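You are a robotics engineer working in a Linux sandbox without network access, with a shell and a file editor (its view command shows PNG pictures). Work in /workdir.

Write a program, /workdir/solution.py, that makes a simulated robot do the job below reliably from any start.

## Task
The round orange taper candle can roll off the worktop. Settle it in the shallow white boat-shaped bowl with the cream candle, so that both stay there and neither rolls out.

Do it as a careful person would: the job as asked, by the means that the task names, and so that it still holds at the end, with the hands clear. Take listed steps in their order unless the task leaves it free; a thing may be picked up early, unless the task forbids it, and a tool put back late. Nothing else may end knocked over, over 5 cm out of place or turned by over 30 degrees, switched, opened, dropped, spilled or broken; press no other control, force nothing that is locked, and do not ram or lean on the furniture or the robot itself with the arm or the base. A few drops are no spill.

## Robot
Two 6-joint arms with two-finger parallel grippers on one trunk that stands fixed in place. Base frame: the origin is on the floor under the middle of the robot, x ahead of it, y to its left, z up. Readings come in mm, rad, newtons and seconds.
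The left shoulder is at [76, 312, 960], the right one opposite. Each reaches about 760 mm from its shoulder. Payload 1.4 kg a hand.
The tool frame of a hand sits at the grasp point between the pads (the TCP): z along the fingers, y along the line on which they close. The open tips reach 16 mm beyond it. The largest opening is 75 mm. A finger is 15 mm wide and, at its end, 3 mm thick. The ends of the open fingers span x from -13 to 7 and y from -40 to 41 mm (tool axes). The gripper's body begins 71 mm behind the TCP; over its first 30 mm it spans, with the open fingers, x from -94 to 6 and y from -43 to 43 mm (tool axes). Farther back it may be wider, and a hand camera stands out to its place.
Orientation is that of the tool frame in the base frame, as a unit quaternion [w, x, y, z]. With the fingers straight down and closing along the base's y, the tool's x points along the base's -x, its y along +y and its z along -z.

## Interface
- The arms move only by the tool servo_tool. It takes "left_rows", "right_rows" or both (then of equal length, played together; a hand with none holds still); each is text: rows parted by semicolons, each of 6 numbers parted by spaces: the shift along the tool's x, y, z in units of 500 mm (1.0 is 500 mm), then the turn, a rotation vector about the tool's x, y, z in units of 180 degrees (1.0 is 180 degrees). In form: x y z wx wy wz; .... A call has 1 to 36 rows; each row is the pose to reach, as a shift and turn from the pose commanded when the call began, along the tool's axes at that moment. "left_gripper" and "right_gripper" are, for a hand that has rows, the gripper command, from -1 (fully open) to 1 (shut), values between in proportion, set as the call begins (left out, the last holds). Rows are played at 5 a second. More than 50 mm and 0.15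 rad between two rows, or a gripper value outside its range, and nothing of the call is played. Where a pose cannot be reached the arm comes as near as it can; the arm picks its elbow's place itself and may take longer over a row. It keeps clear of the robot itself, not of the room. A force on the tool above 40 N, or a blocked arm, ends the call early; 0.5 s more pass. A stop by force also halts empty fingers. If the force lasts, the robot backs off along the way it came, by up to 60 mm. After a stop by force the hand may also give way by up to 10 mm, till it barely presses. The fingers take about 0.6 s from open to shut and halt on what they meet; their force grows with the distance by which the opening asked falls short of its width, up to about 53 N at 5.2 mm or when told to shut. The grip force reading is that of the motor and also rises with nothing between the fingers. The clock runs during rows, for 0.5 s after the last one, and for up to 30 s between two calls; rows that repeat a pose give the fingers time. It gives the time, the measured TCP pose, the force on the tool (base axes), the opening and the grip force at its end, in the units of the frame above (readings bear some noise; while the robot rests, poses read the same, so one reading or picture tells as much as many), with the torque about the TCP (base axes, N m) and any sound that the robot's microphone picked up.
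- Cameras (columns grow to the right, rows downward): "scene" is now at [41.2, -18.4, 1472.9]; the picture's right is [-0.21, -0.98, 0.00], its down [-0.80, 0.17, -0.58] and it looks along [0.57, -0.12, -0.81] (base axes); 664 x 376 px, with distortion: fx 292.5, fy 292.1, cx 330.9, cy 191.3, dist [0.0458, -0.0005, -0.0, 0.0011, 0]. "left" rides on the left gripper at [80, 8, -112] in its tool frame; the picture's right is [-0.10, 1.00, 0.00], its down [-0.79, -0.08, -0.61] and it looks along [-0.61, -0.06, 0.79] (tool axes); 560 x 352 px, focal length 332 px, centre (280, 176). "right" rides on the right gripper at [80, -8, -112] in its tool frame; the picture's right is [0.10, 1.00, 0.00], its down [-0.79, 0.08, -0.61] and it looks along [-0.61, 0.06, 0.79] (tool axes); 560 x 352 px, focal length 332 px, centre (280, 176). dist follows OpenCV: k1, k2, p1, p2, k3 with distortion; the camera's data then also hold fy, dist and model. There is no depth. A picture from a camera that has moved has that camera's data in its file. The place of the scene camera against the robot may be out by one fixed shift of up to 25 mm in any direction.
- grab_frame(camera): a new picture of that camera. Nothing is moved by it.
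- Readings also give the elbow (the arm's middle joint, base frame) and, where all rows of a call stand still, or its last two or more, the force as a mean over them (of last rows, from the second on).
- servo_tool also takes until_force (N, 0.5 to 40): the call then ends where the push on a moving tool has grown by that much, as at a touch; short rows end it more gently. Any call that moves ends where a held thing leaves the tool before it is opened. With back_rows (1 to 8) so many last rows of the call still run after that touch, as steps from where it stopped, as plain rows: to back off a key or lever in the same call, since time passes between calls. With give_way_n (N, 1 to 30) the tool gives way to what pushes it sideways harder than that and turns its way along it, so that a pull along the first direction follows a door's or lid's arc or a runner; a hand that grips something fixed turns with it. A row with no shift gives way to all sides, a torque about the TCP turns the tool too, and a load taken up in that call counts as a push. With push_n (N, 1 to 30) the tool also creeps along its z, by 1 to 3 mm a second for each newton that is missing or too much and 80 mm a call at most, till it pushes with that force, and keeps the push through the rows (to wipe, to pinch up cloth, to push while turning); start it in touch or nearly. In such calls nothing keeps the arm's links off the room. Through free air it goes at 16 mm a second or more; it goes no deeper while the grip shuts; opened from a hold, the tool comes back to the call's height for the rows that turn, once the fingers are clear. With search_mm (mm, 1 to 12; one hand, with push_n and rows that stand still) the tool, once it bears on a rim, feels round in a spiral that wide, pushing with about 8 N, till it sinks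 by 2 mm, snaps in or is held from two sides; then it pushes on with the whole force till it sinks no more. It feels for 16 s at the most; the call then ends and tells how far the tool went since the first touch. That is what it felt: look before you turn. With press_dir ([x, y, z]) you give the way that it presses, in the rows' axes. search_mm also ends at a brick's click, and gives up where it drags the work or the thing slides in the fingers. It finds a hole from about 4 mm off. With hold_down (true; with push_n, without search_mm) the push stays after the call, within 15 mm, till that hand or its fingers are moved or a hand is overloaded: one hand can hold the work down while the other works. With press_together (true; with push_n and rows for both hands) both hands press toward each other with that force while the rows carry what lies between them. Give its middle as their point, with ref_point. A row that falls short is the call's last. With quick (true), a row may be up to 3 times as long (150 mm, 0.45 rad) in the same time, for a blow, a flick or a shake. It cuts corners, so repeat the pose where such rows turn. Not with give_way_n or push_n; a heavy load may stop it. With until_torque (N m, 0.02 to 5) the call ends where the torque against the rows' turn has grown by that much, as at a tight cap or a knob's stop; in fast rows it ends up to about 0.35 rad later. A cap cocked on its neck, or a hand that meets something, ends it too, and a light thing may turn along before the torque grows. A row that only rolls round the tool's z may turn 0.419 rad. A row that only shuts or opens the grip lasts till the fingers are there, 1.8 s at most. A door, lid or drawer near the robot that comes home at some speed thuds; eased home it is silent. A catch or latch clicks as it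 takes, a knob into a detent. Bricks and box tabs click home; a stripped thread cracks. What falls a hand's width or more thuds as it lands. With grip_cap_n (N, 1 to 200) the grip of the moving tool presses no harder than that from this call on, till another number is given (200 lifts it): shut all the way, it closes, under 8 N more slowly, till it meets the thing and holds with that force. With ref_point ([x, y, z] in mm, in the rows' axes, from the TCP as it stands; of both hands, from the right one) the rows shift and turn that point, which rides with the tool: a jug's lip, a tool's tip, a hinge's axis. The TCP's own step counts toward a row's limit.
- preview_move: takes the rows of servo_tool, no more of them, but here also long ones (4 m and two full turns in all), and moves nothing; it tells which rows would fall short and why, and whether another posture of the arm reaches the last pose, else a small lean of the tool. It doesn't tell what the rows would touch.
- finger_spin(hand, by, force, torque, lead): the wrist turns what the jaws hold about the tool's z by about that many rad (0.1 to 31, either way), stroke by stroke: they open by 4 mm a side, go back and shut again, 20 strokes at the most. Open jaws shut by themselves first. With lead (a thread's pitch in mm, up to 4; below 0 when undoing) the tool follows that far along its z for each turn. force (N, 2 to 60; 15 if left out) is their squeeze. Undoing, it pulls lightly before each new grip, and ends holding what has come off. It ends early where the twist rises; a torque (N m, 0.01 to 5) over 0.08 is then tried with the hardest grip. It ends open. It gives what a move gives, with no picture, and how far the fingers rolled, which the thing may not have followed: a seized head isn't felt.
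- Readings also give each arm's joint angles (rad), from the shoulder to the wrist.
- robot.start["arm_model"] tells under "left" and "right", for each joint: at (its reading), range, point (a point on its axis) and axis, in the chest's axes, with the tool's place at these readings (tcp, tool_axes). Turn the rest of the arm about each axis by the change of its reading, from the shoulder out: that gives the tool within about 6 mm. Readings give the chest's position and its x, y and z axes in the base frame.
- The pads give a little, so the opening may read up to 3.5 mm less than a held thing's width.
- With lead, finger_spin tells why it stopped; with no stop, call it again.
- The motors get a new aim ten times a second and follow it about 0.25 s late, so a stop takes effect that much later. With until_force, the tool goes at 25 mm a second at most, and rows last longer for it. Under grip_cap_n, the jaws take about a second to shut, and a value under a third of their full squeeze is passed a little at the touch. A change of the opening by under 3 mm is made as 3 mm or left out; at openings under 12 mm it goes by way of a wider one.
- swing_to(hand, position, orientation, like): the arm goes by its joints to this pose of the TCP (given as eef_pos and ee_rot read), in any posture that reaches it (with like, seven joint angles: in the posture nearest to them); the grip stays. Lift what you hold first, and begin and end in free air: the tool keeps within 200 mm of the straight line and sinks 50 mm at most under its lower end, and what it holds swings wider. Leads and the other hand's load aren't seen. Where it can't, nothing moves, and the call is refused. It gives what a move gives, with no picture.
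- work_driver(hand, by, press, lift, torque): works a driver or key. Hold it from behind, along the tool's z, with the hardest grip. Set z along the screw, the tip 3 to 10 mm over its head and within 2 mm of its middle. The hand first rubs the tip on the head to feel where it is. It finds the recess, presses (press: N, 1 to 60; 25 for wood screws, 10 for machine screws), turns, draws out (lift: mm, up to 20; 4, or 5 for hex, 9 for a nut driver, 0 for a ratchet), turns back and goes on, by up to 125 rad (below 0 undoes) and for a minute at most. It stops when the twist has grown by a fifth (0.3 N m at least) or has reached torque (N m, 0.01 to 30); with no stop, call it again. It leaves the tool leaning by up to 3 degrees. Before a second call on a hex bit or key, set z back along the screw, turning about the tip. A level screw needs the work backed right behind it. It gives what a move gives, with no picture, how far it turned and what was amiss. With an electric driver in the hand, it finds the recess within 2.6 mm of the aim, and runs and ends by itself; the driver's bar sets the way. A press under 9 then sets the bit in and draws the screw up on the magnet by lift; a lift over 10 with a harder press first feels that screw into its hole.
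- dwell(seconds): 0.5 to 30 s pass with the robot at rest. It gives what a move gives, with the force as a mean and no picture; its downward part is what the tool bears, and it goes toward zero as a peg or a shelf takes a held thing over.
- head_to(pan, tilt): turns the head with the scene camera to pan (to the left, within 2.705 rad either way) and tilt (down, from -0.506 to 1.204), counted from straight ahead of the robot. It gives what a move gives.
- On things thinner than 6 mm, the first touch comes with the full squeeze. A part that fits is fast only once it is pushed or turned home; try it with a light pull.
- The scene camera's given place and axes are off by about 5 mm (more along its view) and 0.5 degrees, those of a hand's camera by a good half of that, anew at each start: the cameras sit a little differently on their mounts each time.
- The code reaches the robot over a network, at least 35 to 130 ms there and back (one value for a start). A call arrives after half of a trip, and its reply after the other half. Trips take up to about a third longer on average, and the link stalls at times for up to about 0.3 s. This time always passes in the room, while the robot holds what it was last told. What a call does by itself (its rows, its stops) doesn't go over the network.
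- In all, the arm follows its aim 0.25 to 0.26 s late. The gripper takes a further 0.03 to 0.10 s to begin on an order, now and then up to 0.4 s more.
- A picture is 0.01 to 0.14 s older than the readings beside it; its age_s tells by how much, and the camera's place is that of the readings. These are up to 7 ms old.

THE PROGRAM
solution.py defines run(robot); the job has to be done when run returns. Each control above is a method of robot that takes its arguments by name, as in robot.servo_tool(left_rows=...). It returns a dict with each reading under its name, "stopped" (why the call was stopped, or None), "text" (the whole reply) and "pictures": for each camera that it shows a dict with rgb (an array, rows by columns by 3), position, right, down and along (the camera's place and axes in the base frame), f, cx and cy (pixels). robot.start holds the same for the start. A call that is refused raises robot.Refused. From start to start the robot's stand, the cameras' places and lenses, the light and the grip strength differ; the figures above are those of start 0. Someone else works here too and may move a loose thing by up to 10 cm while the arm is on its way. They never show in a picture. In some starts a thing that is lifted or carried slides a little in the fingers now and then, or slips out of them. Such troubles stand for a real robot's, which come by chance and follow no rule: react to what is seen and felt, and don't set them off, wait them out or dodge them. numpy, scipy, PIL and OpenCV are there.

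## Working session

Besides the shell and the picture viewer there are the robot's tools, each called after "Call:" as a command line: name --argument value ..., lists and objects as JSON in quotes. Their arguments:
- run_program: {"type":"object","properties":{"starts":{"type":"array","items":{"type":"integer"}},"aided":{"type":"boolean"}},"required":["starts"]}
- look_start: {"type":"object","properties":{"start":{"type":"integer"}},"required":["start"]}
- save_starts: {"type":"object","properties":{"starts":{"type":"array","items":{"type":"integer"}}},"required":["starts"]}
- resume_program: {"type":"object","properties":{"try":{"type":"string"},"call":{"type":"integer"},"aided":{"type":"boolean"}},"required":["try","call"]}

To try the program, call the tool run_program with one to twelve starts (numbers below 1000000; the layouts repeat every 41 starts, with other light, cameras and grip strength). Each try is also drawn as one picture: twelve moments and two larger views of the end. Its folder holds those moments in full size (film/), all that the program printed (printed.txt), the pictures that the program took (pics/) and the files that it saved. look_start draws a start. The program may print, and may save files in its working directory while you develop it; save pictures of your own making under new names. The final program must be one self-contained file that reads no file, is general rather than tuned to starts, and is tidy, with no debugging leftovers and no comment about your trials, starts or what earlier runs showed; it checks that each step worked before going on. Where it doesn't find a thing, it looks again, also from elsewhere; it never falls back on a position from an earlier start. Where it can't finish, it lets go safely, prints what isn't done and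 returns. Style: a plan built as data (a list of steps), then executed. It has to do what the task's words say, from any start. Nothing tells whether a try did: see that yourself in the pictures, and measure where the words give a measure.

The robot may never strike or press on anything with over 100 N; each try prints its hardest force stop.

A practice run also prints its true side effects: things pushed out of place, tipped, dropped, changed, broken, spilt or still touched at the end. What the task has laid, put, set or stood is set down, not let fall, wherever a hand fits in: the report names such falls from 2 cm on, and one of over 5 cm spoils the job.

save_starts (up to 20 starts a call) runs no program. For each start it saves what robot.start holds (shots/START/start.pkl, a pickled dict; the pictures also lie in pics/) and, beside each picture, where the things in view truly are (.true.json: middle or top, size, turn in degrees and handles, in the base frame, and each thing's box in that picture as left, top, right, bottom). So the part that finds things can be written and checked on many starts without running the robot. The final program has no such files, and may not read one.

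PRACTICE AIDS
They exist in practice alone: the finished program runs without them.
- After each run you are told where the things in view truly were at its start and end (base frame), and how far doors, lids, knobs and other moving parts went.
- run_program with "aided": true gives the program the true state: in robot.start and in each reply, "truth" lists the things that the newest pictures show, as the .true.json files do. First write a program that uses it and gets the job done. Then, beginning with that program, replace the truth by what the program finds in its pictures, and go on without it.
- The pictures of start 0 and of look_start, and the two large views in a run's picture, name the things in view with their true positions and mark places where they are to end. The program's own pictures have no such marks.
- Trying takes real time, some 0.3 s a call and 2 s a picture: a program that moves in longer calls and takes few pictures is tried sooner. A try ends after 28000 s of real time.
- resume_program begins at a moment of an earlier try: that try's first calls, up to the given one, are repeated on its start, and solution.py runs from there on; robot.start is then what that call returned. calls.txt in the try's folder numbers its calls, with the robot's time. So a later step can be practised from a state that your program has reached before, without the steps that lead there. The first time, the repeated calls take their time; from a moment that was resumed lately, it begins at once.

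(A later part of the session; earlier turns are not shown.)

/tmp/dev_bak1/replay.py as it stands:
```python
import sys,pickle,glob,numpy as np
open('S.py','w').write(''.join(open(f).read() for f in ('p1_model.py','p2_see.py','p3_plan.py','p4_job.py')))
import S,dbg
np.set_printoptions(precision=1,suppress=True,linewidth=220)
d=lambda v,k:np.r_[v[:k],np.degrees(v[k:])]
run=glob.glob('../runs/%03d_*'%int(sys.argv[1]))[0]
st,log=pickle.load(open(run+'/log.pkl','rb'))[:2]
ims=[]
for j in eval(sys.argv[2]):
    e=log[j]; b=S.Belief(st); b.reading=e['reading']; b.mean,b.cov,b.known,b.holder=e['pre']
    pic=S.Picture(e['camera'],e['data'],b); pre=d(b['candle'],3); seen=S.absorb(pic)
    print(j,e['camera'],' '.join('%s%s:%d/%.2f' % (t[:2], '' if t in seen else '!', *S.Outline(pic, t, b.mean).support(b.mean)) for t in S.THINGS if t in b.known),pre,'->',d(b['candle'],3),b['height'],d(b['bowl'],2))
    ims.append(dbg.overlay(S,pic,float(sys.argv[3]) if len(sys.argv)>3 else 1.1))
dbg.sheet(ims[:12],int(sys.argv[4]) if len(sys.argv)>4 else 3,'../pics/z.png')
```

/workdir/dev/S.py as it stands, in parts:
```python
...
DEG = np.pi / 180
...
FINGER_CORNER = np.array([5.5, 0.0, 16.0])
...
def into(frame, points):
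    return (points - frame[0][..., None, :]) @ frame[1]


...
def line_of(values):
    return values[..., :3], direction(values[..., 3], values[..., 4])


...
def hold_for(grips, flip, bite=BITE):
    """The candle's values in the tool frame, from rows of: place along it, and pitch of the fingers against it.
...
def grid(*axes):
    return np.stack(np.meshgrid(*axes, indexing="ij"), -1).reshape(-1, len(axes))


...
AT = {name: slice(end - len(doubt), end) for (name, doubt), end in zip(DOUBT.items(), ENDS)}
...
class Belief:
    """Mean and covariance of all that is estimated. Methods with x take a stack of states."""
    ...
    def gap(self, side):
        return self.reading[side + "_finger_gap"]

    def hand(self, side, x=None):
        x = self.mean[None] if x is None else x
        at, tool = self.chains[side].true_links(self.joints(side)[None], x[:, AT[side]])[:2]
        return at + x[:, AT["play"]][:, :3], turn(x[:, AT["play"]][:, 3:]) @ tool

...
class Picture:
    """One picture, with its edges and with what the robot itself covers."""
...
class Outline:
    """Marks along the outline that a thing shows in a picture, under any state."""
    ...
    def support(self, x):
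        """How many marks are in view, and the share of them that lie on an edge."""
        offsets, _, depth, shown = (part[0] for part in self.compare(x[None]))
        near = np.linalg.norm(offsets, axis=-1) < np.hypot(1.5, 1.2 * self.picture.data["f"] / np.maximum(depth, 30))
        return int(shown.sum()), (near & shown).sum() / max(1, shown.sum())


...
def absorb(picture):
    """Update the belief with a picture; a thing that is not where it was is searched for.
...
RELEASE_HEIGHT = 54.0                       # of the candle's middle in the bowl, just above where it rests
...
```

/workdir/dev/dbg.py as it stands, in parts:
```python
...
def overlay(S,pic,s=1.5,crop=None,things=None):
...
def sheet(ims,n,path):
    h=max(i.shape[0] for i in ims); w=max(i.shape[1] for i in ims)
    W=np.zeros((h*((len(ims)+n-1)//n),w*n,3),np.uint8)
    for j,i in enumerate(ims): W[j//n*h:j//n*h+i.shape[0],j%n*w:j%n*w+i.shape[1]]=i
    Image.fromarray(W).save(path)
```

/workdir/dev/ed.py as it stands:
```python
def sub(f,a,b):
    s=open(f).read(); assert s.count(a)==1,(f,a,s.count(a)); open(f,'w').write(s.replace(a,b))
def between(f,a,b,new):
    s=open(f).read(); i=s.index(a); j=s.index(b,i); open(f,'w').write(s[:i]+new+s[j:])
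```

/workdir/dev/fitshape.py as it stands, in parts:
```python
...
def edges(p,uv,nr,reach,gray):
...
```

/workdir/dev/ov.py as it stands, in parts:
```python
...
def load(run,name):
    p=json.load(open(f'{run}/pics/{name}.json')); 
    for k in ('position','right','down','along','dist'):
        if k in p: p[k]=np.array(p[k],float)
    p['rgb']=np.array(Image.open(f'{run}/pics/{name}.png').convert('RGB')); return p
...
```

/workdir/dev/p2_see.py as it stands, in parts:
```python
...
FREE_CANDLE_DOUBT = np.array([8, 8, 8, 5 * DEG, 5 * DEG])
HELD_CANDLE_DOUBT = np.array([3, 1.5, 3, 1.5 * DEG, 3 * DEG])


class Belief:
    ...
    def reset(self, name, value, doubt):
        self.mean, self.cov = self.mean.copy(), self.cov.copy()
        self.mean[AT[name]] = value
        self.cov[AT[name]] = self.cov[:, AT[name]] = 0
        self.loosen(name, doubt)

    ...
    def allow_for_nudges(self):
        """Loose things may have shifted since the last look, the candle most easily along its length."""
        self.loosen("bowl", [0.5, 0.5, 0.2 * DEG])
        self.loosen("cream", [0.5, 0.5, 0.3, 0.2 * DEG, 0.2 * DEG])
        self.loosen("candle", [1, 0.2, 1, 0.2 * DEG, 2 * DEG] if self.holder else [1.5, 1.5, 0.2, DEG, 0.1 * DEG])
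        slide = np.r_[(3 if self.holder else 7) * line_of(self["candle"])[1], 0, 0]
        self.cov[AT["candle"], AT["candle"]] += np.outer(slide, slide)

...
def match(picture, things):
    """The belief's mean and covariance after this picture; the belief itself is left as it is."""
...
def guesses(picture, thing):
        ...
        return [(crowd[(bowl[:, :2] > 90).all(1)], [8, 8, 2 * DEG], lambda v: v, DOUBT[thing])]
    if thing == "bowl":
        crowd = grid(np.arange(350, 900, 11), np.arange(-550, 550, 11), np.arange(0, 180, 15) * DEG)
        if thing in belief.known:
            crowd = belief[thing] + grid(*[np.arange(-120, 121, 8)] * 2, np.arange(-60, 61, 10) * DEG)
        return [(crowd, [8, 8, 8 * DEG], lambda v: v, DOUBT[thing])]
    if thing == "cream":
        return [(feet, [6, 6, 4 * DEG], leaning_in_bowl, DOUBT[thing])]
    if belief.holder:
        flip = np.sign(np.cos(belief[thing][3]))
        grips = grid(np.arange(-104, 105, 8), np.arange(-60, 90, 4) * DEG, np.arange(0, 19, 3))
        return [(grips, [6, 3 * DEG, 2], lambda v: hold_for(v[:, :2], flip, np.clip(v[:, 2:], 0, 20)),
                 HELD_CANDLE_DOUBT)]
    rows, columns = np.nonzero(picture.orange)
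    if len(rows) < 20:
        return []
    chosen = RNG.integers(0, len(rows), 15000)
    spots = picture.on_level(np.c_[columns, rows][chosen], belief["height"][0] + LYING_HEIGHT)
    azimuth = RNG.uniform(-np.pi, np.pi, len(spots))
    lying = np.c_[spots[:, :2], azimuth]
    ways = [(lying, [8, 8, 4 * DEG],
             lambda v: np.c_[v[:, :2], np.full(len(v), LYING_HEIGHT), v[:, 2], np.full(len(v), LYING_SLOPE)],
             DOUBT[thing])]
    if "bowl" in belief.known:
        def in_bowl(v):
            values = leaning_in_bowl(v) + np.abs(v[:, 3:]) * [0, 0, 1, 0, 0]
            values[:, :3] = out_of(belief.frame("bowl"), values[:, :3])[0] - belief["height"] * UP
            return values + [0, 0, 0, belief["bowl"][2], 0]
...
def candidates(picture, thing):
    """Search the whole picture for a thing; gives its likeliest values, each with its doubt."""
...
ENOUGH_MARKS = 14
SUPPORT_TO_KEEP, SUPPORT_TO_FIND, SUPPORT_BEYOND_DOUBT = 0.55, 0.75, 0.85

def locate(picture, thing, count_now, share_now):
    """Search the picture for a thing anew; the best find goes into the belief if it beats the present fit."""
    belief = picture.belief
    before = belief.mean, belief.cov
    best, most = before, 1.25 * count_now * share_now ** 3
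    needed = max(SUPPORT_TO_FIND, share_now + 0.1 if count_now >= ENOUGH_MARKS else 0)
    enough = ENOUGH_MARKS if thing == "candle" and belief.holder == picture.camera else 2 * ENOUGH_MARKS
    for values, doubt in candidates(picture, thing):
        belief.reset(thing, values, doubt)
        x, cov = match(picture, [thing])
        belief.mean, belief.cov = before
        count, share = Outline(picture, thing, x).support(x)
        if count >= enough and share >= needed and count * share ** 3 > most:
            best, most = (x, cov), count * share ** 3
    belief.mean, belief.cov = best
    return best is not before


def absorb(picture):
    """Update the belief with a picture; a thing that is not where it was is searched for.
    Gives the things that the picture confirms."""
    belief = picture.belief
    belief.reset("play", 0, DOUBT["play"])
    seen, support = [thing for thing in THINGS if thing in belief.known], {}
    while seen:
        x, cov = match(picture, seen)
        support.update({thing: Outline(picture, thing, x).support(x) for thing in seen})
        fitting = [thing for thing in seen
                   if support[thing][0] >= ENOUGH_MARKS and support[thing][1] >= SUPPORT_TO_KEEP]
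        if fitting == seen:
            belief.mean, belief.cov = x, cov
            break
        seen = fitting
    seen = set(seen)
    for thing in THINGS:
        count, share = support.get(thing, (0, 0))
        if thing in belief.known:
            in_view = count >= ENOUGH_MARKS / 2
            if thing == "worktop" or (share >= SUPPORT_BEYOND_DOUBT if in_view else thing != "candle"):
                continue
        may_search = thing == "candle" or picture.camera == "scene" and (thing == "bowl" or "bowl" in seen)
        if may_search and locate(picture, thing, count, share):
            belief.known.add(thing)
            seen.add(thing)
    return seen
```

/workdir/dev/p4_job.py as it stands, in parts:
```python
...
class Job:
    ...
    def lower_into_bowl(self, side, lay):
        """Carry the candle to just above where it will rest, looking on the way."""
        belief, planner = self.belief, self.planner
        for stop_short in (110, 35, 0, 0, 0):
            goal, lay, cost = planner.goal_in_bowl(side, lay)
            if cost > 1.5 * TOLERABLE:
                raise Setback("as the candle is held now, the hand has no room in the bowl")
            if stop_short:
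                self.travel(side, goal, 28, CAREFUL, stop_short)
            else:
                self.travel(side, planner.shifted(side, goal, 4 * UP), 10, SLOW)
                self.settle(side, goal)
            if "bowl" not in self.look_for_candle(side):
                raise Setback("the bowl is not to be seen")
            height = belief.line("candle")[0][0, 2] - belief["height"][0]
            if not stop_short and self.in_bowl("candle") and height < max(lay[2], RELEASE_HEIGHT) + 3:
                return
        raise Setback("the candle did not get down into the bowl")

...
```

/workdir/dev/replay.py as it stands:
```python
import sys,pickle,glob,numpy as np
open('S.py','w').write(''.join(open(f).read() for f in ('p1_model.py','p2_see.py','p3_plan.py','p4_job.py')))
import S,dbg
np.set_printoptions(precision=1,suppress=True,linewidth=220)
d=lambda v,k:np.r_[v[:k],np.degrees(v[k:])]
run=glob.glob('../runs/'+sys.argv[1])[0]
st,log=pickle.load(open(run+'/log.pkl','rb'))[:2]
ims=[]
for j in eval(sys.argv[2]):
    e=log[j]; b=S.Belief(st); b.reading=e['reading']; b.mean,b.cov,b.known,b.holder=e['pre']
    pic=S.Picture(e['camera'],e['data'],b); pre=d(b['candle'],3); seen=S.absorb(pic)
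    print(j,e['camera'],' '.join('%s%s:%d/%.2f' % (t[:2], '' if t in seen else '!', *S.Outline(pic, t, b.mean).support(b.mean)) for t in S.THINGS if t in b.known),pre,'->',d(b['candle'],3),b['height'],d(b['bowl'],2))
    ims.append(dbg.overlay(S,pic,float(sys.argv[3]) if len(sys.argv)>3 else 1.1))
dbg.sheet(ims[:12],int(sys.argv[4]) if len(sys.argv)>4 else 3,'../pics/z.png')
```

View /workdir/pics/z.png

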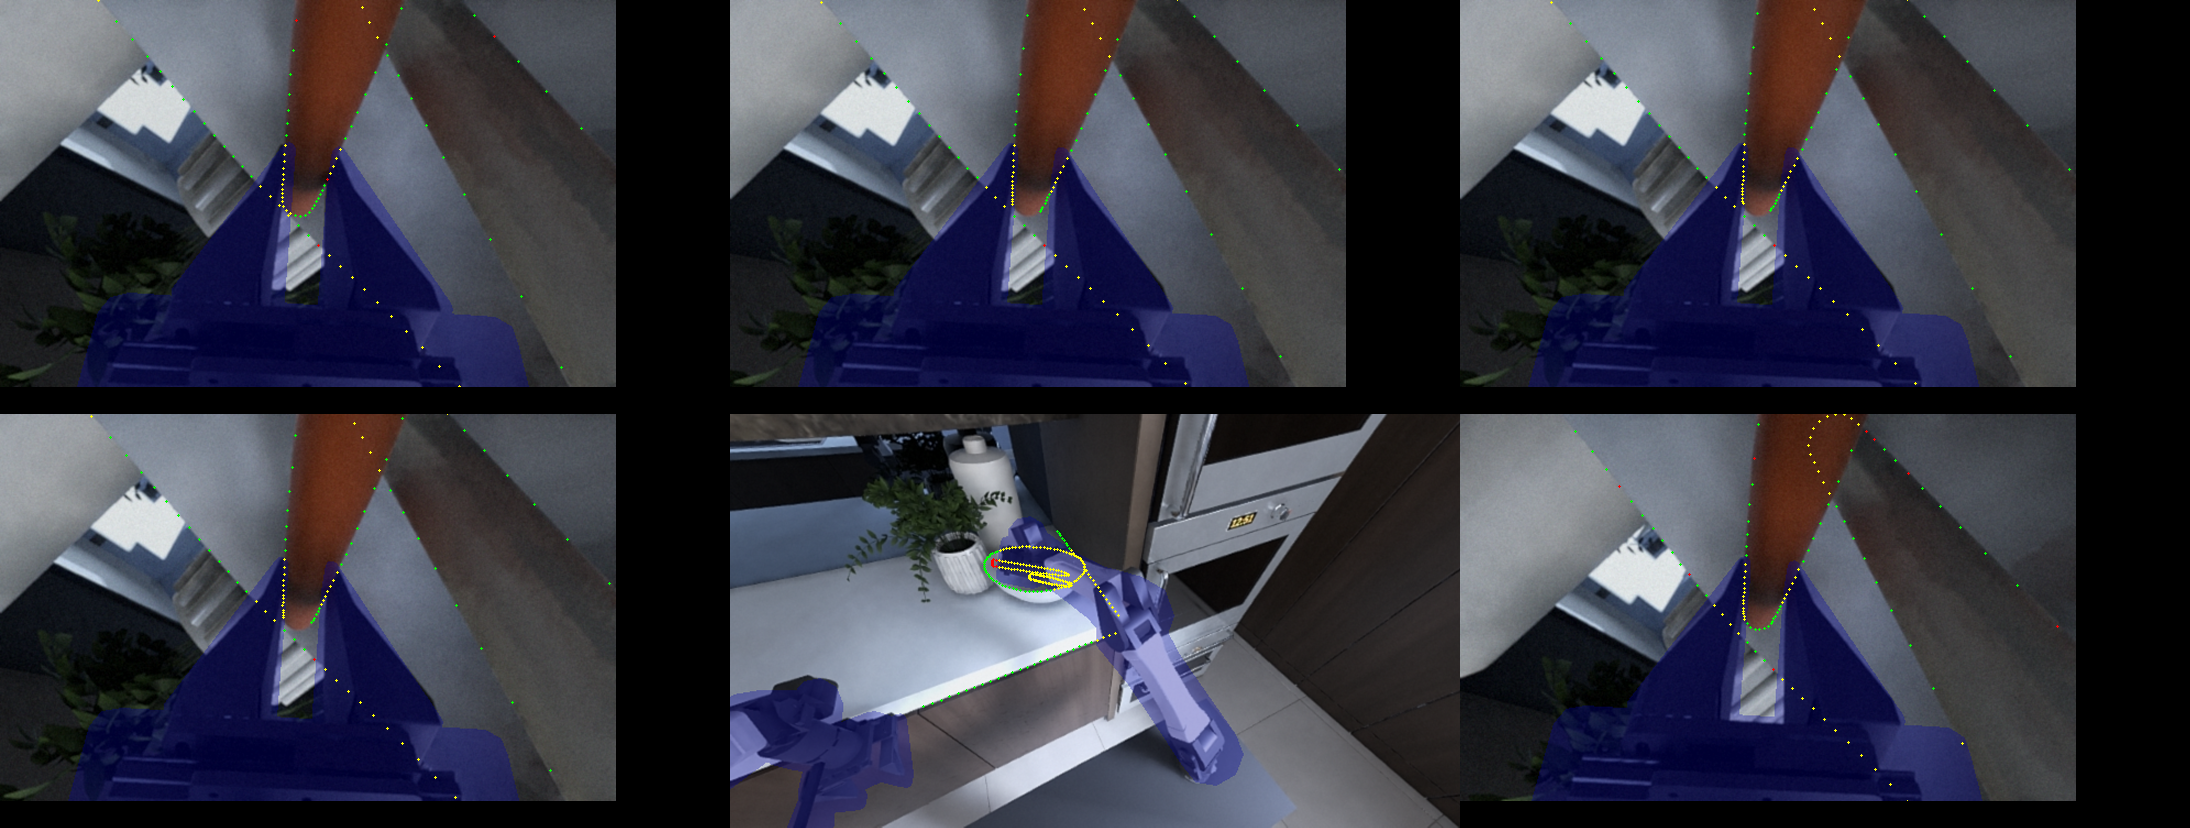

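```bash
cd /workdir/dev && cat > held.py <<'E'
import sys,pickle,glob,numpy as np
import S
np.set_printoptions(precision=0,suppress=True,linewidth=220)
for run in sorted(glob.glob('../runs/'+sys.argv[1])):
    st,log=pickle.load(open(run+'/log.pkl','rb'))[:2]
    b=S.Belief(st); out=[]
    for j,e in enumerate(log):
        if e['post'][3] and e['truth'] and e['camera']!='scene':
            b.reading=e['reading']; b.mean=e['post'][0]
            th=e['truth']['things'] if isinstance(e['truth'],dict) else e['truth']
            c=[t for t in th if 'candle' in t['name']][0]['centre']
            out.append(str(S.into(b.hand(e['post'][3]),np.array([c],float))[0,0])+'%.0f'%b.gap(e['post'][3]))
    print(run[8:],' '.join(out))
E
python held.py '0[01][890]_*'; for s in 9 10; do echo == $s; sed -n '/^lower_into_bowl/,/^release/p' ../runs/010_start$s/printed.txt | sed -e 's/np.float64//g; s/array//g; s/  */ /g; s/bo:.*inbowl/inbowl/' | cut -c1-230; done
```

```text
008_start0 [-56.  -0.  67.]13 [-58.   0.  63.]13 [-58.  -0.  63.]13 [31. -3. -2.]18 [32.  0. -9.]18 [34.  1. -9.]18 [34. -1. -7.]18
008_start11 [-59.  -2.  66.]12 [-58.  -0.  63.]12 [-59.  -0.  62.]12 [ 35.  -1. -15.]18 [ 31.   1. -17.]18 [ 31.   1. -17.]18 [ 35.  -0. -17.]18 [ 35.  -0. -16.]18 [ 36.   0. -16.]18 [ 36.  -0. -16.]18 [ 35.  -0. -16.]18 [ 35.  -0. -16.]18 [ 35.  -0. -16.]18 [ 35.  -0. -16.]18 [ 35.  -1. -16.]18 [ 35.  -1. -16.]18 [ 35.  -1. -16.]18 [ 35.  -1. -16.]18 [ 35.  -1. -16.]18 [ 36.  -1. -17.]18 [ 36.  -1. -17.]18 [ 36.  -1. -17.]18 [ 36.  -1. -17.]18 [ 36.  -1. -17.]18 [ 36.  -1. -17.]18 [ 36.  -1. -17.]18 [ 35.  -2. -17.]18 [ 36.  -1. -17.]18 [ 36.  -1. -17.]18 [ 36.  -1. -17.]18 [ 36.  -1. -17.]18 [ 36.  -1. -17.]18 [ 36.  -1. -17.]18 [ 33.   1. -17.]18 [ 34.   2. -16.]18 [ 33.   1. -17.]18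 [ 33.  -0. -16.]18 [ 34.   1. -16.]18 [ 33.   0. -16.]18 [ 33.   0. -16.]18 [ 34.   1. -16.]18 [ 35.   0. -17.]18 [ 35.   0. -17.]18 [ 34.  -0. -17.]18 [ 35.   0. -16.]18 [ 33.   1. -17.]18 [ 33.   1. -17.]18 [ 33.   1. -17.]18 [ 34.   0. -17.]18 [ 33.   0. -16.]18 [ 32.   1. -17.]18 [ 35.  -3. -18.]18 [ 36.  -3. -18.]18 [ 35.  -2. -17.]18 [ 35.  -2. -17.]18 [ 35.  -2. -18.]18 [ 34.  -2. -18.]18 [ 35.  -2. -18.]18 [ 35.  -2. -18.]18 [ 35.  -2. -17.]18 [ 35.  -2. -17.]18 [ 35.  -2. -17.]18
008_start2 [-7. -4. 27.]16 [-7. -2. 24.]16 [-9. -3. 24.]16 [37. -3. -8.]18 [ 35.   1. -18.]18 [ 37.   3. -18.]18 [ 37.   1. -18.]18
008_start5 [26.  0. -3.]18 [21.  1. -7.]18 [21.  2. -6.]18 [21.  2. -6.]18 [21.  2. -5.]18 [22.  2. -6.]18 [23. -1. -7.]18
009_start11 [-62.  -2.  66.]12 [-62.   0.  63.]12 [-62.  -1.  63.]12 [ 35.  -2. -12.]18 [ 31.   1. -14.]18 [ 33.  -0. -15.]18 [ 34.  -1. -14.]18
009_start18 [ 36.  -1. -10.]18 [ 28.   2. -14.]18 [ 28.   2. -13.]18 [ 33.   1. -12.]18 [ 33.   1. -12.]18
009_start27 [-58.  -5.  64.]12 [-57.  -3.  60.]12 [-56.  -4.  60.]12 [39. -3. -7.]19 [ 35.  -0. -12.]19 [ 36.  -1. -12.]19 [ 35.   1. -10.]19
009_start3 [-16.  -2.  35.]15 [-20.   1.  32.]15 [-20.   1.  31.]15 [-21.   1.  31.]15 [-22.   1.  31.]15
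009_start4 [38. -2. -9.]18 [ 34.   2. -15.]18 [ 37.   2. -14.]18 [ 37.   1. -14.]18
009_start8 [31. -2. -4.]18 [21.  5. -8.]18 [23.  5. -9.]18 [25.  2. -8.]18
010_start10 [32.  1. -6.]18 [30. -1. -8.]18 [33. -2. -9.]18 [36. -3. -8.]18 [36. -5. -9.]18
010_start12 [32. -8. -3.]18 [33. -1. -8.]18 [34. -1. -8.]18 [35. -2. -9.]18 [38. -4. -7.]18
010_start13 [ 36.  -3. -13.]18 [ 34.   1. -18.]18 [ 34.   1. -18.]18 [ 36.   0. -17.]18
010_start14 [29.  0.  4.]18 [23. -0.  0.]18 [25. -1.  1.]18 [27. -2.  1.]18
010_start15 [29. -0.  6.]18 [23.  2.  2.]18 [25.  3.  3.]18 [27.  2.  4.]18
010_start24 [26.  4. -9.]18 [26.  4. -8.]18 [26.  2. -8.]18 [24.  3. -9.]18 [ 22.   3. -11.]18 [ 34.   2. -12.]18 [ 28.   3. -19.]18 [ 29.   4. -17.]18 [ 31.   0. -17.]18
010_start28 [-56.  -2.  66.]12 [-56.   0.  62.]12 [-56.  -1.  62.]12 [37.  1. -6.]18 [ 30.   2. -11.]18 [32.  4. -9.]18 [34.  2. -9.]18
010_start30 [ 37.  -0. -16.]18 [ 29.   4. -20.]18 [ 29.   3. -19.]18 [ 33.   2. -20.]18 [ 33.   2. -19.]18 [ 34.   2. -18.]18
010_start31 [-54.  -3.  60.]13 [-53.  -1.  58.]13 [-53.  -2.  58.]13 [ 43.  -2. -22.]18 [ 36.   1. -30.]18 [ 38.   3. -29.]18 [ 37.   2. -26.]18 [ 38.   1. -26.]18 [ 37.   1. -26.]18 [ 37.   1. -26.]18 [ 37.   0. -25.]18 [ 38.  -0. -26.]18 [ 38.   3. -26.]18 [ 39.   1. -26.]18 [ 39.   3. -24.]18
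010_start6 [33. -4. -5.]18 [27.  3. -8.]18 [26.  3. -7.]18 [29.  2. -5.]18 [28.  2. -6.]18
010_start7 [29. -2. -2.]18 [28. -3. -4.]18 [30. -3. -3.]18 [32. -5. -3.]18
010_start9 [ 37.  -0. -10.]18 [ 31.   6. -12.]18 [ 30.   5. -11.]18 [ 32.   5. -11.]18 [ 34.   3. -10.]18
== 9
lower_into_bowl right [ 8.9 -21.5 53.1 180.6 -4.6 15. ]
 goal_in_bowl (([ 20. , 44.7, 50.4, 39.1, 78.3, -33.3]), ([ 9.1, -19.5, 53.1, 180.1, -2.8, 15. ]), (-0.0)) (0.9s)
 plan_route [29. 47. 63. 43. 29. 33. 25. 25. 30. 22. 41. 35. 33. 23. 13. 3.] (2.5s)
 send (28, 'err', ([-4. , -2.4, -0.7]), 'F', [5.7, 3.2, 4.0], 'gap', 17.9) (0.0s)
 #11 scene t=84 inbowl [-11.9 21.5 139.3 174.1 -3.6] hold [ 30.4 -0.9 -17. 1. -42.3] TRUE [561, -102, 1065]-46/93 [585, -108, 967]-128/0 [534, -130, 986]-85/66
 #12 right t=84 inbowl [-12.6 21.9 139.8 174.2 -3.2] hold [ 30.5 -0.8 -17.7 0.9 -42.5] TRUE [561, -102, 1065]-46/93 [585, -108, 967]-128/0 [534, -130, 986]-85/66
 goal_in_bowl (([ 19.8, 44.9, 49.8, 39.7, 78.5, -33.3]), ([ 8.5, -18.9, 53.5, 179.9, -2.2, 14.9]), (-0.0)) (0.9s)
 plan_route [38. 35. 34. 34. 34. 32. 31. 28. 26. 24. 22. 19. 15. 11. 7. 3.] (2.4s)
 send (7, 'err', ([-0.5, 0.4, 5.8]), 'F', [-1.0, 0.2, 1.1], 'gap', 17.8) (0.0s)
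 #13 scene t=94 inbowl [ 1.1 -14.1 93. -179.9 -4.2] hold [ 30.8 -0.8 -18.5 0.9 -42.3] TRUE [598, -113, 1020]-41/94 [585, -108, 967]-128/0 [534, -130, 986]-85/66
 #14 right t=94 inbowl [ 0.7 -13.8 94.2 -179.7 -4.7] hold [ 31. -0.8 -18.5 1. -41.8] TRUE [598, -113, 1019]-41/94 [585, -108, 967]-128/0 [534, -130, 986]-85/66
 goal_in_bowl (([ 19.9, 45.9, 48.5, 40.7, 78.9, -33.9]), ([ 7.7, -20.5, 52.7, 180.2, -2.2, 15.2]), (-0.1)) (0.9s)
 plan_route [24. 24. 23. 23. 21. 20. 19. 17. 16. 14. 12. 11. 9. 8. 6. 4.] (2.4s)
 send (11, 'err', ([0.1, 0.5, 5.2]), 'F', [0.7, 0.7, 2.2], 'gap', 17.8) (0.0s)
 send (3, 'err', ([-0.5, -0.2, 10. ]), 'F', [-9.1, -2.4, 0.2], 'gap', 17.8) (0.0s)
 send (3, 'err', ([0.1, 0.2, 8.1]), 'F', [-6.6, -3.9, 2.3], 'gap', 17.8) (0.0s)
 #15 scene t=106 inbowl [ 6.4 -21.4 61.3 -179.3 -2.1] hold [ 32.5 -0.8 -20.4 1. -42. ] TRUE [608, -113, 986]-39/92 [585, -107, 967]-129/0 [534, -129, 986]-85/66
 #16 right t=106 inbowl [ 5.6 -20.8 61.7 -179.2 -2. ] hold [ 33.2 -1. -19.8 1. -42.2] TRUE [608, -113, 986]-39/92 [585, -107, 967]-129/0 [534, -129, 986]-85/66
 goal_in_bowl (([ 19.8, 46.3, 48.4, 39.9, 78.4, -34.2]), ([ 7.4, -22.1, 51.5, 180.8, -2.4, 15.5]), (-0.2)) (0.9s)
 plan_route [8. 8. 9. 9. 9. 9. 9. 8. 8. 8. 8. 7. 6. 6. 5. 4.] (2.4s)
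 send (5, 'err', ([ 0.1, -0.6, -0.5]), 'F', [-0.3, -1.4, 7.3], 'gap', 17.7) (0.0s)
 send (3, 'err', ([-0.2, -0.8, 3.3]), 'F', [-3.8, -3.2, 5.4], 'gap', 17.7) (0.0s)
 send (3, 'err', ([ 0.2, -0.4, 2.8]), 'F', [-10.6, -4.3, 2.7], 'gap', 17.7) (0.0s)
 send (3, 'err', ([-0.4, -0.1, 1.7]), 'F', [-4.0, -2.4, 6.5], 'gap', 17.7) (0.0s)
 #17 scene t=118 inbowl [ 5.4 -24.3 54. -178.8 -3.5] hold [ 33.2 -1.1 -20.4 1. -40.9] TRUE [611, -116, 977]-40/95 [585, -105, 967]-130/0 [533, -126, 986]-87/66
 #18 right t=118 inbowl [ 4.6 -24. 53.5 -178.1 -4.8] hold [ 33.6 -1. -19.8 0.8 -39.6] TRUE [611, -116, 977]-40/95 [585, -105, 967]-130/0 [533, -126, 986]-87/66
release right
== 10
lower_into_bowl right [ 9.1 -26.8 47. 183.7 -6.3 32.4]
 goal_in_bowl (([ 11.5, 44.2, 58.5, 26. , 81.2, -49.8]), ([ 9.5, -25.7, 47.6, 183.6, -5.2, 32.4]), (-0.6)) (0.9s)
 plan_route [26. 38. 49. 61. 65. 59. 38. 25. 22. 18. 49. 36. 28. 25. 16. 3.] (2.4s)
 send (25, 'err', ([-5.9, -2.3, 1.6]), 'F', [4.0, 0.8, 3.1], 'gap', 17.7) (0.0s)
 #11 scene t=84 inbowl [-26.3 11.6 151.3 178.5 -3.1] hold [ 34.1 0.5 -17.6 -0.2 -39. ] TRUE [612, -214, 1075]-44/92 [635, -208, 967]-128/0 [584, -230, 986]-85/66
 #12 right t=84 inbowl [-26.2 11.9 149.5 178. -2.4] hold [ 34.8 0.1 -16.2 -0.2 -39.5] TRUE [612, -214, 1075]-44/92 [635, -208, 967]-128/0 [584, -230, 986]-85/66
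 goal_in_bowl (([ 11.2, 44.2, 57.9, 26.7, 79.8, -50.3]), ([ 9.8, -25.4, 48. , 184.2, -4.8, 31.7]), (-0.6)) (0.9s)
 plan_route [46. 40. 35. 31. 29. 28. 27. 26. 25. 24. 22. 19. 17. 12. 7. 3.] (2.4s)
 send (8, 'err', ([1.2, 1.7, 6.5]), 'F', [-1.1, 0.0, 0.2], 'gap', 17.7) (0.0s)
 #13 scene t=91 inbowl [ 7.9 -22.1 87.3 -177.5 -6.8] hold [ 33.6 0.2 -14.8 -0.1 -38.8] TRUE [658, -211, 1013]-44/96 [635, -208, 967]-128/0 [584, -230, 986]-85/66
 #14 right t=91 inbowl [ 7.5 -22.8 87.1 -177.8 -5.9] hold [ 34.6 -0.1 -14.7 -0.1 -39.7] TRUE [658, -211, 1013]-44/96 [635, -208, 967]-128/0 [584, -230, 986]-85/66
 goal_in_bowl (([ 10.9, 44.7, 55.9, 29.4, 79. , -50.8]), ([ 9.4, -25. , 48.7, 184.6, -3.8, 31. ]), (-0.5)) (0.9s)
 plan_route [18. 17. 16. 15. 14. 12. 12. 11. 10. 9. 8. 8. 7. 6. 5. 4.] (2.3s)
 send (10, 'err', ([ 0.4, -0.8, 6.5]), 'F', [-3.0, -0.3, 0.7], 'gap', 17.7) (0.0s)
 send (3, 'err', ([-0.4, 0.9, 9.6]), 'F', [-1.8, -1.3, 4.0], 'gap', 17.7) (0.0s)
 #15 scene t=102 inbowl [ 10.5 -25.7 57.7 -174.8 -5.1] hold [ 34.3 -0. -14.2 -0. -39.4] TRUE [662, -212, 983]-40/95 [635, -208, 967]-128/0 [584, -230, 986]-85/66
 #16 right t=102 inbowl [ 10.4 -25.3 58.1 -174.7 -5. ] hold [ 35. -0.3 -13.9 0.1 -39.5] TRUE [662, -212, 983]-40/95 [635, -208, 967]-128/0 [584, -230, 986]-85/66
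 goal_in_bowl (([ 10.9, 45.1, 55.1, 30.1, 79.2, -50.6]), ([ 9.1, -25.2, 48.4, 184.4, -3.8, 31.1]), (-0.5)) (0.9s)
 plan_route [7. 7. 8. 8. 8. 8. 9. 9. 9. 9. 9. 9. 8. 6. 5. 4.] (2.4s)
 send (5, 'err', ([ 1. , -0.4, 3.3]), 'F', [-10.1, -2.2, 0.7], 'gap', 17.7) (0.0s)
 send (3, 'err', ([ 1. , -0.1, 4.9]), 'F', [-12.7, -2.5, 1.4], 'gap', 17.7) (0.0s)
 send (3, 'err', ([ 0.3, -0.7, 4.5]), 'F', [-7.2, -0.9, 4.0], 'gap', 17.7) (0.0s)
 send (3, 'err', ([0.1, 0. , 3.6]), 'F', [-10.5, -2.2, 2.5], 'gap', 17.7) (0.0s)
 send (3, 'err', ([-0.2, -0. , 4.3]), 'F', [-4.4, -2.0, 6.7], 'gap', 17.7) (0.0s)
 #17 scene t=114 inbowl [ 10. -28.6 52.9 -175.8 -4. ] hold [ 35.1 -0.3 -14. 0.1 -39.5] TRUE [665, -216, 979]-41/95 [636, -206, 967]-130/0 [584, -226, 986]-87/66
 #18 right t=114 bo!:16/0.25 ca:25/1.00 cr:18/1.00 wo!:0/0.00 h [927.5] bowl [ 629.9 -204. 51.4] cand [ 658.5 -214.2 980.1 -123.6 -5. ] inbowl [ 9.8 -28.7 52.6 -175. -5. ] hold [ 34.5 -0.1 -13.8 0.1 -38.4] TRUE [665, -216, 979]-41
release right
```

```bash
cd /workdir/dev && python - <<'E'
from ed import *
between('p2_see.py','''    if belief.holder:
        flip = np.sign''','    rows, columns = np.nonzero(picture.orange)','''    if belief.holder:
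        # The hand's camera tells well how the candle has swung in the fingers; the head's, how far it has slid.
        middle, axis = line_of(belief[thing])
        if picture.camera == "scene":
            slides = grid(np.arange(-40, 41, 2.0))
            return [(slides, [2], lambda v: belief[thing] + v * np.r_[axis, 0, 0], HELD_CANDLE_DOUBT)]

        def swung(v):
            along = np.full(len(v), (FINGER_CORNER - middle) @ axis)
            return hold_for(np.c_[along, v[:, 0]], np.sign(axis[0]), np.clip(v[:, 1:], 0, 20))
        return [(grid(np.arange(-60, 90, 2) * DEG, np.arange(0, 19, 2)), [3 * DEG, 2], swung, HELD_CANDLE_DOUBT)]
''')
between('p4_job.py','        for stop_short in (110, 35, 0, 0, 0):','            goal, lay, cost = planner.goal_in_bowl','''        for stop_short, slack in ((110, 0), (35, 0), (0, 5), (0, 8), (0, 11)):
''')
sub('p4_job.py','height < max(lay[2], RELEASE_HEIGHT) + 3:','height < max(lay[2], RELEASE_HEIGHT) + slack:')
E
python replay.py 010_start31 "[40,42,42,42]" 1.1 3;  python replay.py 010_start24 "[9,9,9]" 1.6 2; python replay.py 010_start24 "[9]" 2 1
```

```text
40 right bo:16/0.94 ca:26/0.96 cr:14/1.00 wo!:0/0.00 [ 37.4  -1.  -18.6   0.3 -38.6] -> [ 37.8  -1.3 -18.5   0.4 -38.7] [922.9] [ 691.6 -153.1   51.4]
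42 right bo:17/0.94 ca:26/1.00 cr:14/1.00 wo!:0/0.00 [ 37.8  -1.3 -18.5   0.4 -38.7] -> [ 28.3   0.5 -24.7   0.2 -56.7] [923.1] [ 691.5 -153.3   51.3]
42 right bo:17/0.94 ca:26/1.00 cr:14/1.00 wo!:0/0.00 [ 37.8  -1.3 -18.5   0.4 -38.7] -> [ 28.4   0.5 -24.7   0.3 -56.8] [923.1] [ 691.5 -153.3   51.3]
42 right bo:17/0.94 ca:26/1.00 cr:14/1.00 wo!:0/0.00 [ 37.8  -1.3 -18.5   0.4 -38.7] -> [ 28.4   0.5 -24.7   0.2 -56.9] [923.1] [ 691.5 -153.3   51.3]
9 scene bo:58/0.98 ca!:5/1.00 cr:64/0.98 wo:32/0.97 [ 30.5  -0.  -14.9  -0.  -40. ] -> [ 30.5   0.  -14.9   0.  -40. ] [922.2] [ 682.4 -208.7   53.1]
9 scene bo:58/0.98 ca!:5/1.00 cr:64/0.98 wo:32/0.97 [ 30.5  -0.  -14.9  -0.  -40. ] -> [ 30.5   0.  -14.9   0.  -40. ] [922.2] [ 682.4 -208.7   53.1]
9 scene bo:58/0.98 ca!:5/1.00 cr:64/0.98 wo:32/0.97 [ 30.5  -0.  -14.9  -0.  -40. ] -> [ 30.5   0.  -14.9   0.  -40. ] [922.2] [ 682.4 -208.7   53.1]
9 scene bo:58/0.98 ca!:5/1.00 cr:64/0.98 wo:32/0.97 [ 30.5  -0.  -14.9  -0.  -40. ] -> [ 30.5   0.  -14.9   0.  -40. ] [922.2] [ 682.4 -208.7   53.1]
```

View /workdir/pics/z.png

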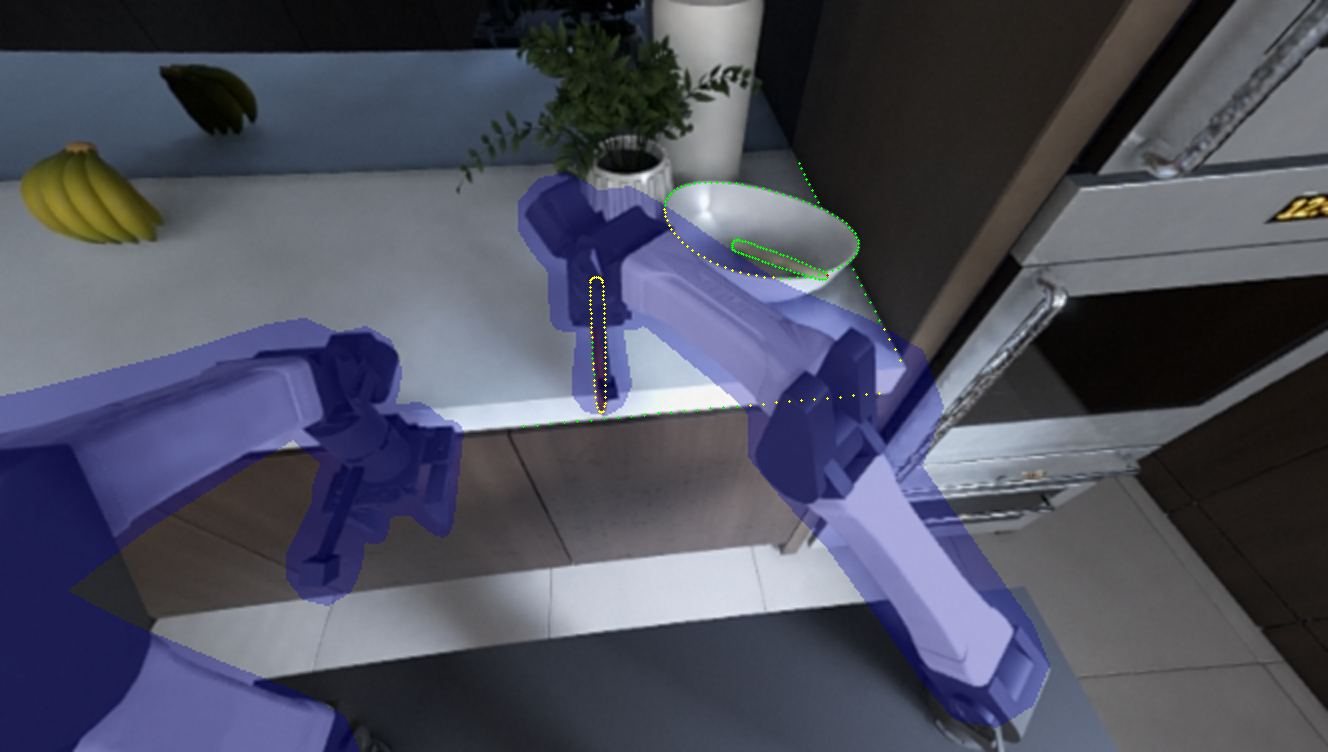

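```bash
cd /workdir/dev && cat > t42.py <<'E'
import sys,pickle,glob,numpy as np
import S,dbg
np.set_printoptions(precision=1,suppress=True,linewidth=220)
d=lambda v,k:np.r_[v[:k],np.degrees(v[k:])]
st,log=pickle.load(open('../runs/010_start31/log.pkl','rb'))[:2]
ims=[]
S.locate=lambda *a:(print('locate',a[1:]),False)[1]
for j in (40,42):
    e=log[j]; b=S.Belief(st); b.reading=e['reading']; b.mean,b.cov,b.known,b.holder=e['pre']
    pic=S.Picture(e['camera'],e['data'],b); print('sd',d(np.sqrt(np.diag(b.cov))[S.AT['candle']],3),'mount',d(b['right'][9:],3))
    print([S.Outline(pic,t,b.mean).support(b.mean) for t in S.THINGS])
    ims.append(dbg.overlay(S,pic,2.4,(170,0,230,230)))
    seen=S.absorb(pic); print(seen,d(b['candle'],3),[S.Outline(pic,t,b.mean).support(b.mean) for t in S.THINGS])
    im=dbg.overlay(S,pic,2.4); 
    for u,v in pic.edges['candle'].places[:-1]: im[int((v+.5)*2.4),int((u+.5)*2.4)]=(0,255,255)
    ims.append(im[:552,408:960])
dbg.sheet(ims,4,'../pics/z.png')
E
python t42.py
```

```text
sd [8.3 1.  6.3 0.6 3.1] mount [-0.6  2.1 -1.2  0.1  0.  -0.1]
[(16, np.float64(0.9375)), (25, np.float64(1.0)), (14, np.float64(1.0)), (0, np.float64(0.0))]
{'bowl', 'cream', 'candle'} [ 37.8  -1.3 -18.5   0.4 -38.7] [(16, np.float64(0.9375)), (26, np.float64(0.9615384615384616)), (14, np.float64(1.0)), (0, np.float64(0.0))]
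sd [8.6 1.  6.5 0.6 3.1] mount [-0.6  2.1 -1.2  0.1  0.  -0.1]
[(17, np.float64(0.9411764705882353)), (26, np.float64(0.19230769230769232)), (14, np.float64(1.0)), (0, np.float64(0.0))]
locate ('candle', 25, np.float64(0.4))
{'bowl', 'cream'} [ 37.8  -1.3 -18.5   0.4 -38.7] [(17, np.float64(0.9411764705882353)), (26, np.float64(0.19230769230769232)), (14, np.float64(1.0)), (0, np.float64(0.0))]
```

View /workdir/pics/z.png

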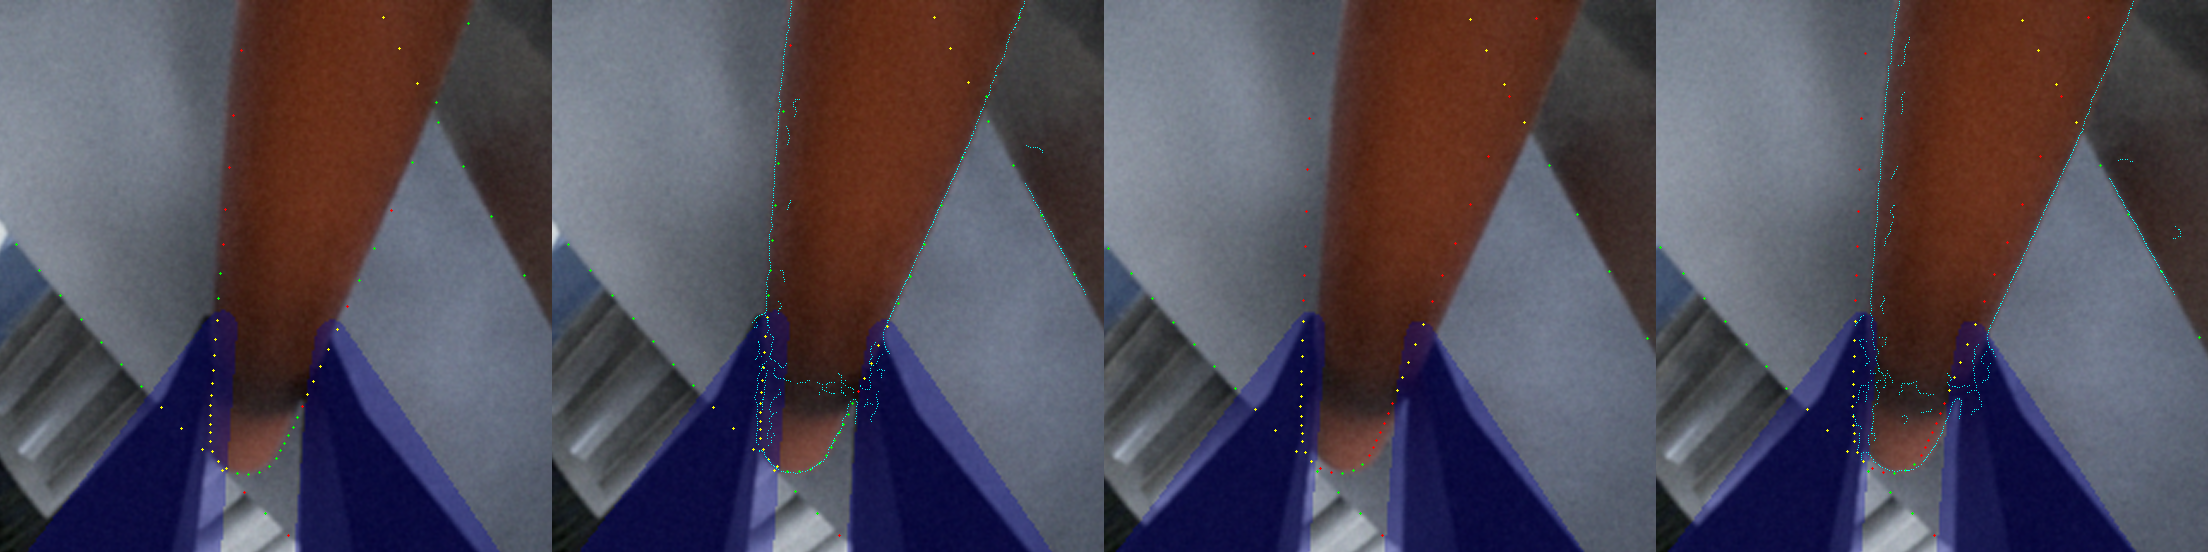

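```bash
cd /workdir/dev && python - <<'E'
from ed import *
sub('p2_see.py','''HELD_CANDLE_DOUBT = np.array([3, 1.5, 3, 1.5 * DEG, 3 * DEG])
''','''HELD_CANDLE_DOUBT = np.array([3, 1.5, 3, 1.5 * DEG, 3 * DEG])
SLIPPED_CANDLE_DOUBT = np.array([5, 3, 5, 2 * DEG, 8 * DEG])
''')
sub('p2_see.py','[1, 0.2, 1, 0.2 * DEG, 2 * DEG] if self.holder','[1, 0.8, 1, 0.4 * DEG, 2 * DEG] if self.holder')
between('p2_see.py','def locate(','def absorb','''def locate(picture, thing, tries, count_now, share_now):
    """Try a thing at other values; the best goes into the belief if it clearly beats the present fit."""
    belief = picture.belief
    before = belief.mean, belief.cov
    best, most = before, 1.25 * count_now * share_now ** 3
    needed = max(SUPPORT_TO_FIND, share_now + 0.1 if count_now >= ENOUGH_MARKS else 0)
    enough = ENOUGH_MARKS if thing == "candle" and belief.holder == picture.camera else 2 * ENOUGH_MARKS
    for values, doubt in tries:
        belief.reset(thing, values, doubt)
        x, cov = match(picture, [thing])
        belief.mean, belief.cov = before
        count, share = Outline(picture, thing, x).support(x)
        if count >= enough and share >= needed and count * share ** 3 > most:
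            best, most = (x, cov), count * share ** 3
    belief.mean, belief.cov = best
    return best is not before


def find(picture, thing, seen, count, share):
    """Search for a thing that fits the picture badly or not at all. Gives whether it was found."""
    belief = picture.belief
    if thing == "candle" and belief.holder:
        if count < ENOUGH_MARKS and picture.camera == "scene":
            return False
        if locate(picture, thing, [(belief[thing], SLIPPED_CANDLE_DOUBT)], count, share):
            return True
        worth_it = picture.camera == "scene" or thing not in seen
    else:
        worth_it = thing == "candle" or picture.camera == "scene" and (thing == "bowl" or "bowl" in seen)
    return worth_it and locate(picture, thing, candidates(picture, thing), count, share)


''')
between('p2_see.py','        may_search = ','            belief.known.add','''        if find(picture, thing, seen, count, share):
''')
E
sed -n '/^def absorb/,$p' p2_see.py; python replay.py 010_start31 "[40,42,42,42]" 1.1 3;  python replay.py 010_start24 "[9]" 1.6 2; python replay.py 008_start5 "[14]"
```

```text
def absorb(picture):
    """Update the belief with a picture; a thing that is not where it was is searched for.
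    Gives the things that the picture confirms."""
    belief = picture.belief
    belief.reset("play", 0, DOUBT["play"])
    seen, support = [thing for thing in THINGS if thing in belief.known], {}
    while seen:
        x, cov = match(picture, seen)
        support.update({thing: Outline(picture, thing, x).support(x) for thing in seen})
        fitting = [thing for thing in seen
                   if support[thing][0] >= ENOUGH_MARKS and support[thing][1] >= SUPPORT_TO_KEEP]
        if fitting == seen:
            belief.mean, belief.cov = x, cov
            break
        seen = fitting
    seen = set(seen)
    for thing in THINGS:
        count, share = support.get(thing, (0, 0))
        if thing in belief.known:
            in_view = count >= ENOUGH_MARKS / 2
            if thing == "worktop" or (share >= SUPPORT_BEYOND_DOUBT if in_view else thing != "candle"):
                continue
        if find(picture, thing, seen, count, share):
            belief.known.add(thing)
            seen.add(thing)
    return seen


40 right bo:16/0.94 ca:26/0.96 cr:14/1.00 wo!:0/0.00 [ 37.4  -1.  -18.6   0.3 -38.6] -> [ 37.8  -1.3 -18.5   0.4 -38.7] [922.9] [ 691.6 -153.1   51.4]
42 right bo:17/0.94 ca:26/1.00 cr:14/1.00 wo!:0/0.00 [ 37.8  -1.3 -18.5   0.4 -38.7] -> [ 37.3   0.8 -19.2   0.4 -39.5] [923.] [ 691.6 -153.4   51.4]
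42 right bo:17/0.94 ca:26/1.00 cr:14/1.00 wo!:0/0.00 [ 37.8  -1.3 -18.5   0.4 -38.7] -> [ 37.3   0.8 -19.2   0.4 -39.5] [923.] [ 691.6 -153.4   51.4]
42 right bo:17/0.94 ca:26/1.00 cr:14/1.00 wo!:0/0.00 [ 37.8  -1.3 -18.5   0.4 -38.7] -> [ 37.3   0.8 -19.2   0.4 -39.5] [923.] [ 691.6 -153.4   51.4]
9 scene bo:58/0.98 ca!:5/1.00 cr:64/0.98 wo:32/0.97 [ 30.5  -0.  -14.9  -0.  -40. ] -> [ 30.5   0.  -14.9   0.  -40. ] [922.2] [ 682.4 -208.7   53.1]
14 right bo:25/0.96 ca:27/1.00 cr!:13/0.69 wo!:0/0.00 [ 24.4   0.2  -9.9   0.4 -39.1] -> [ 24.7   0.5 -10.9   0.3 -40.2] [926.2] [ 633.4 -159.4   52.1]
```

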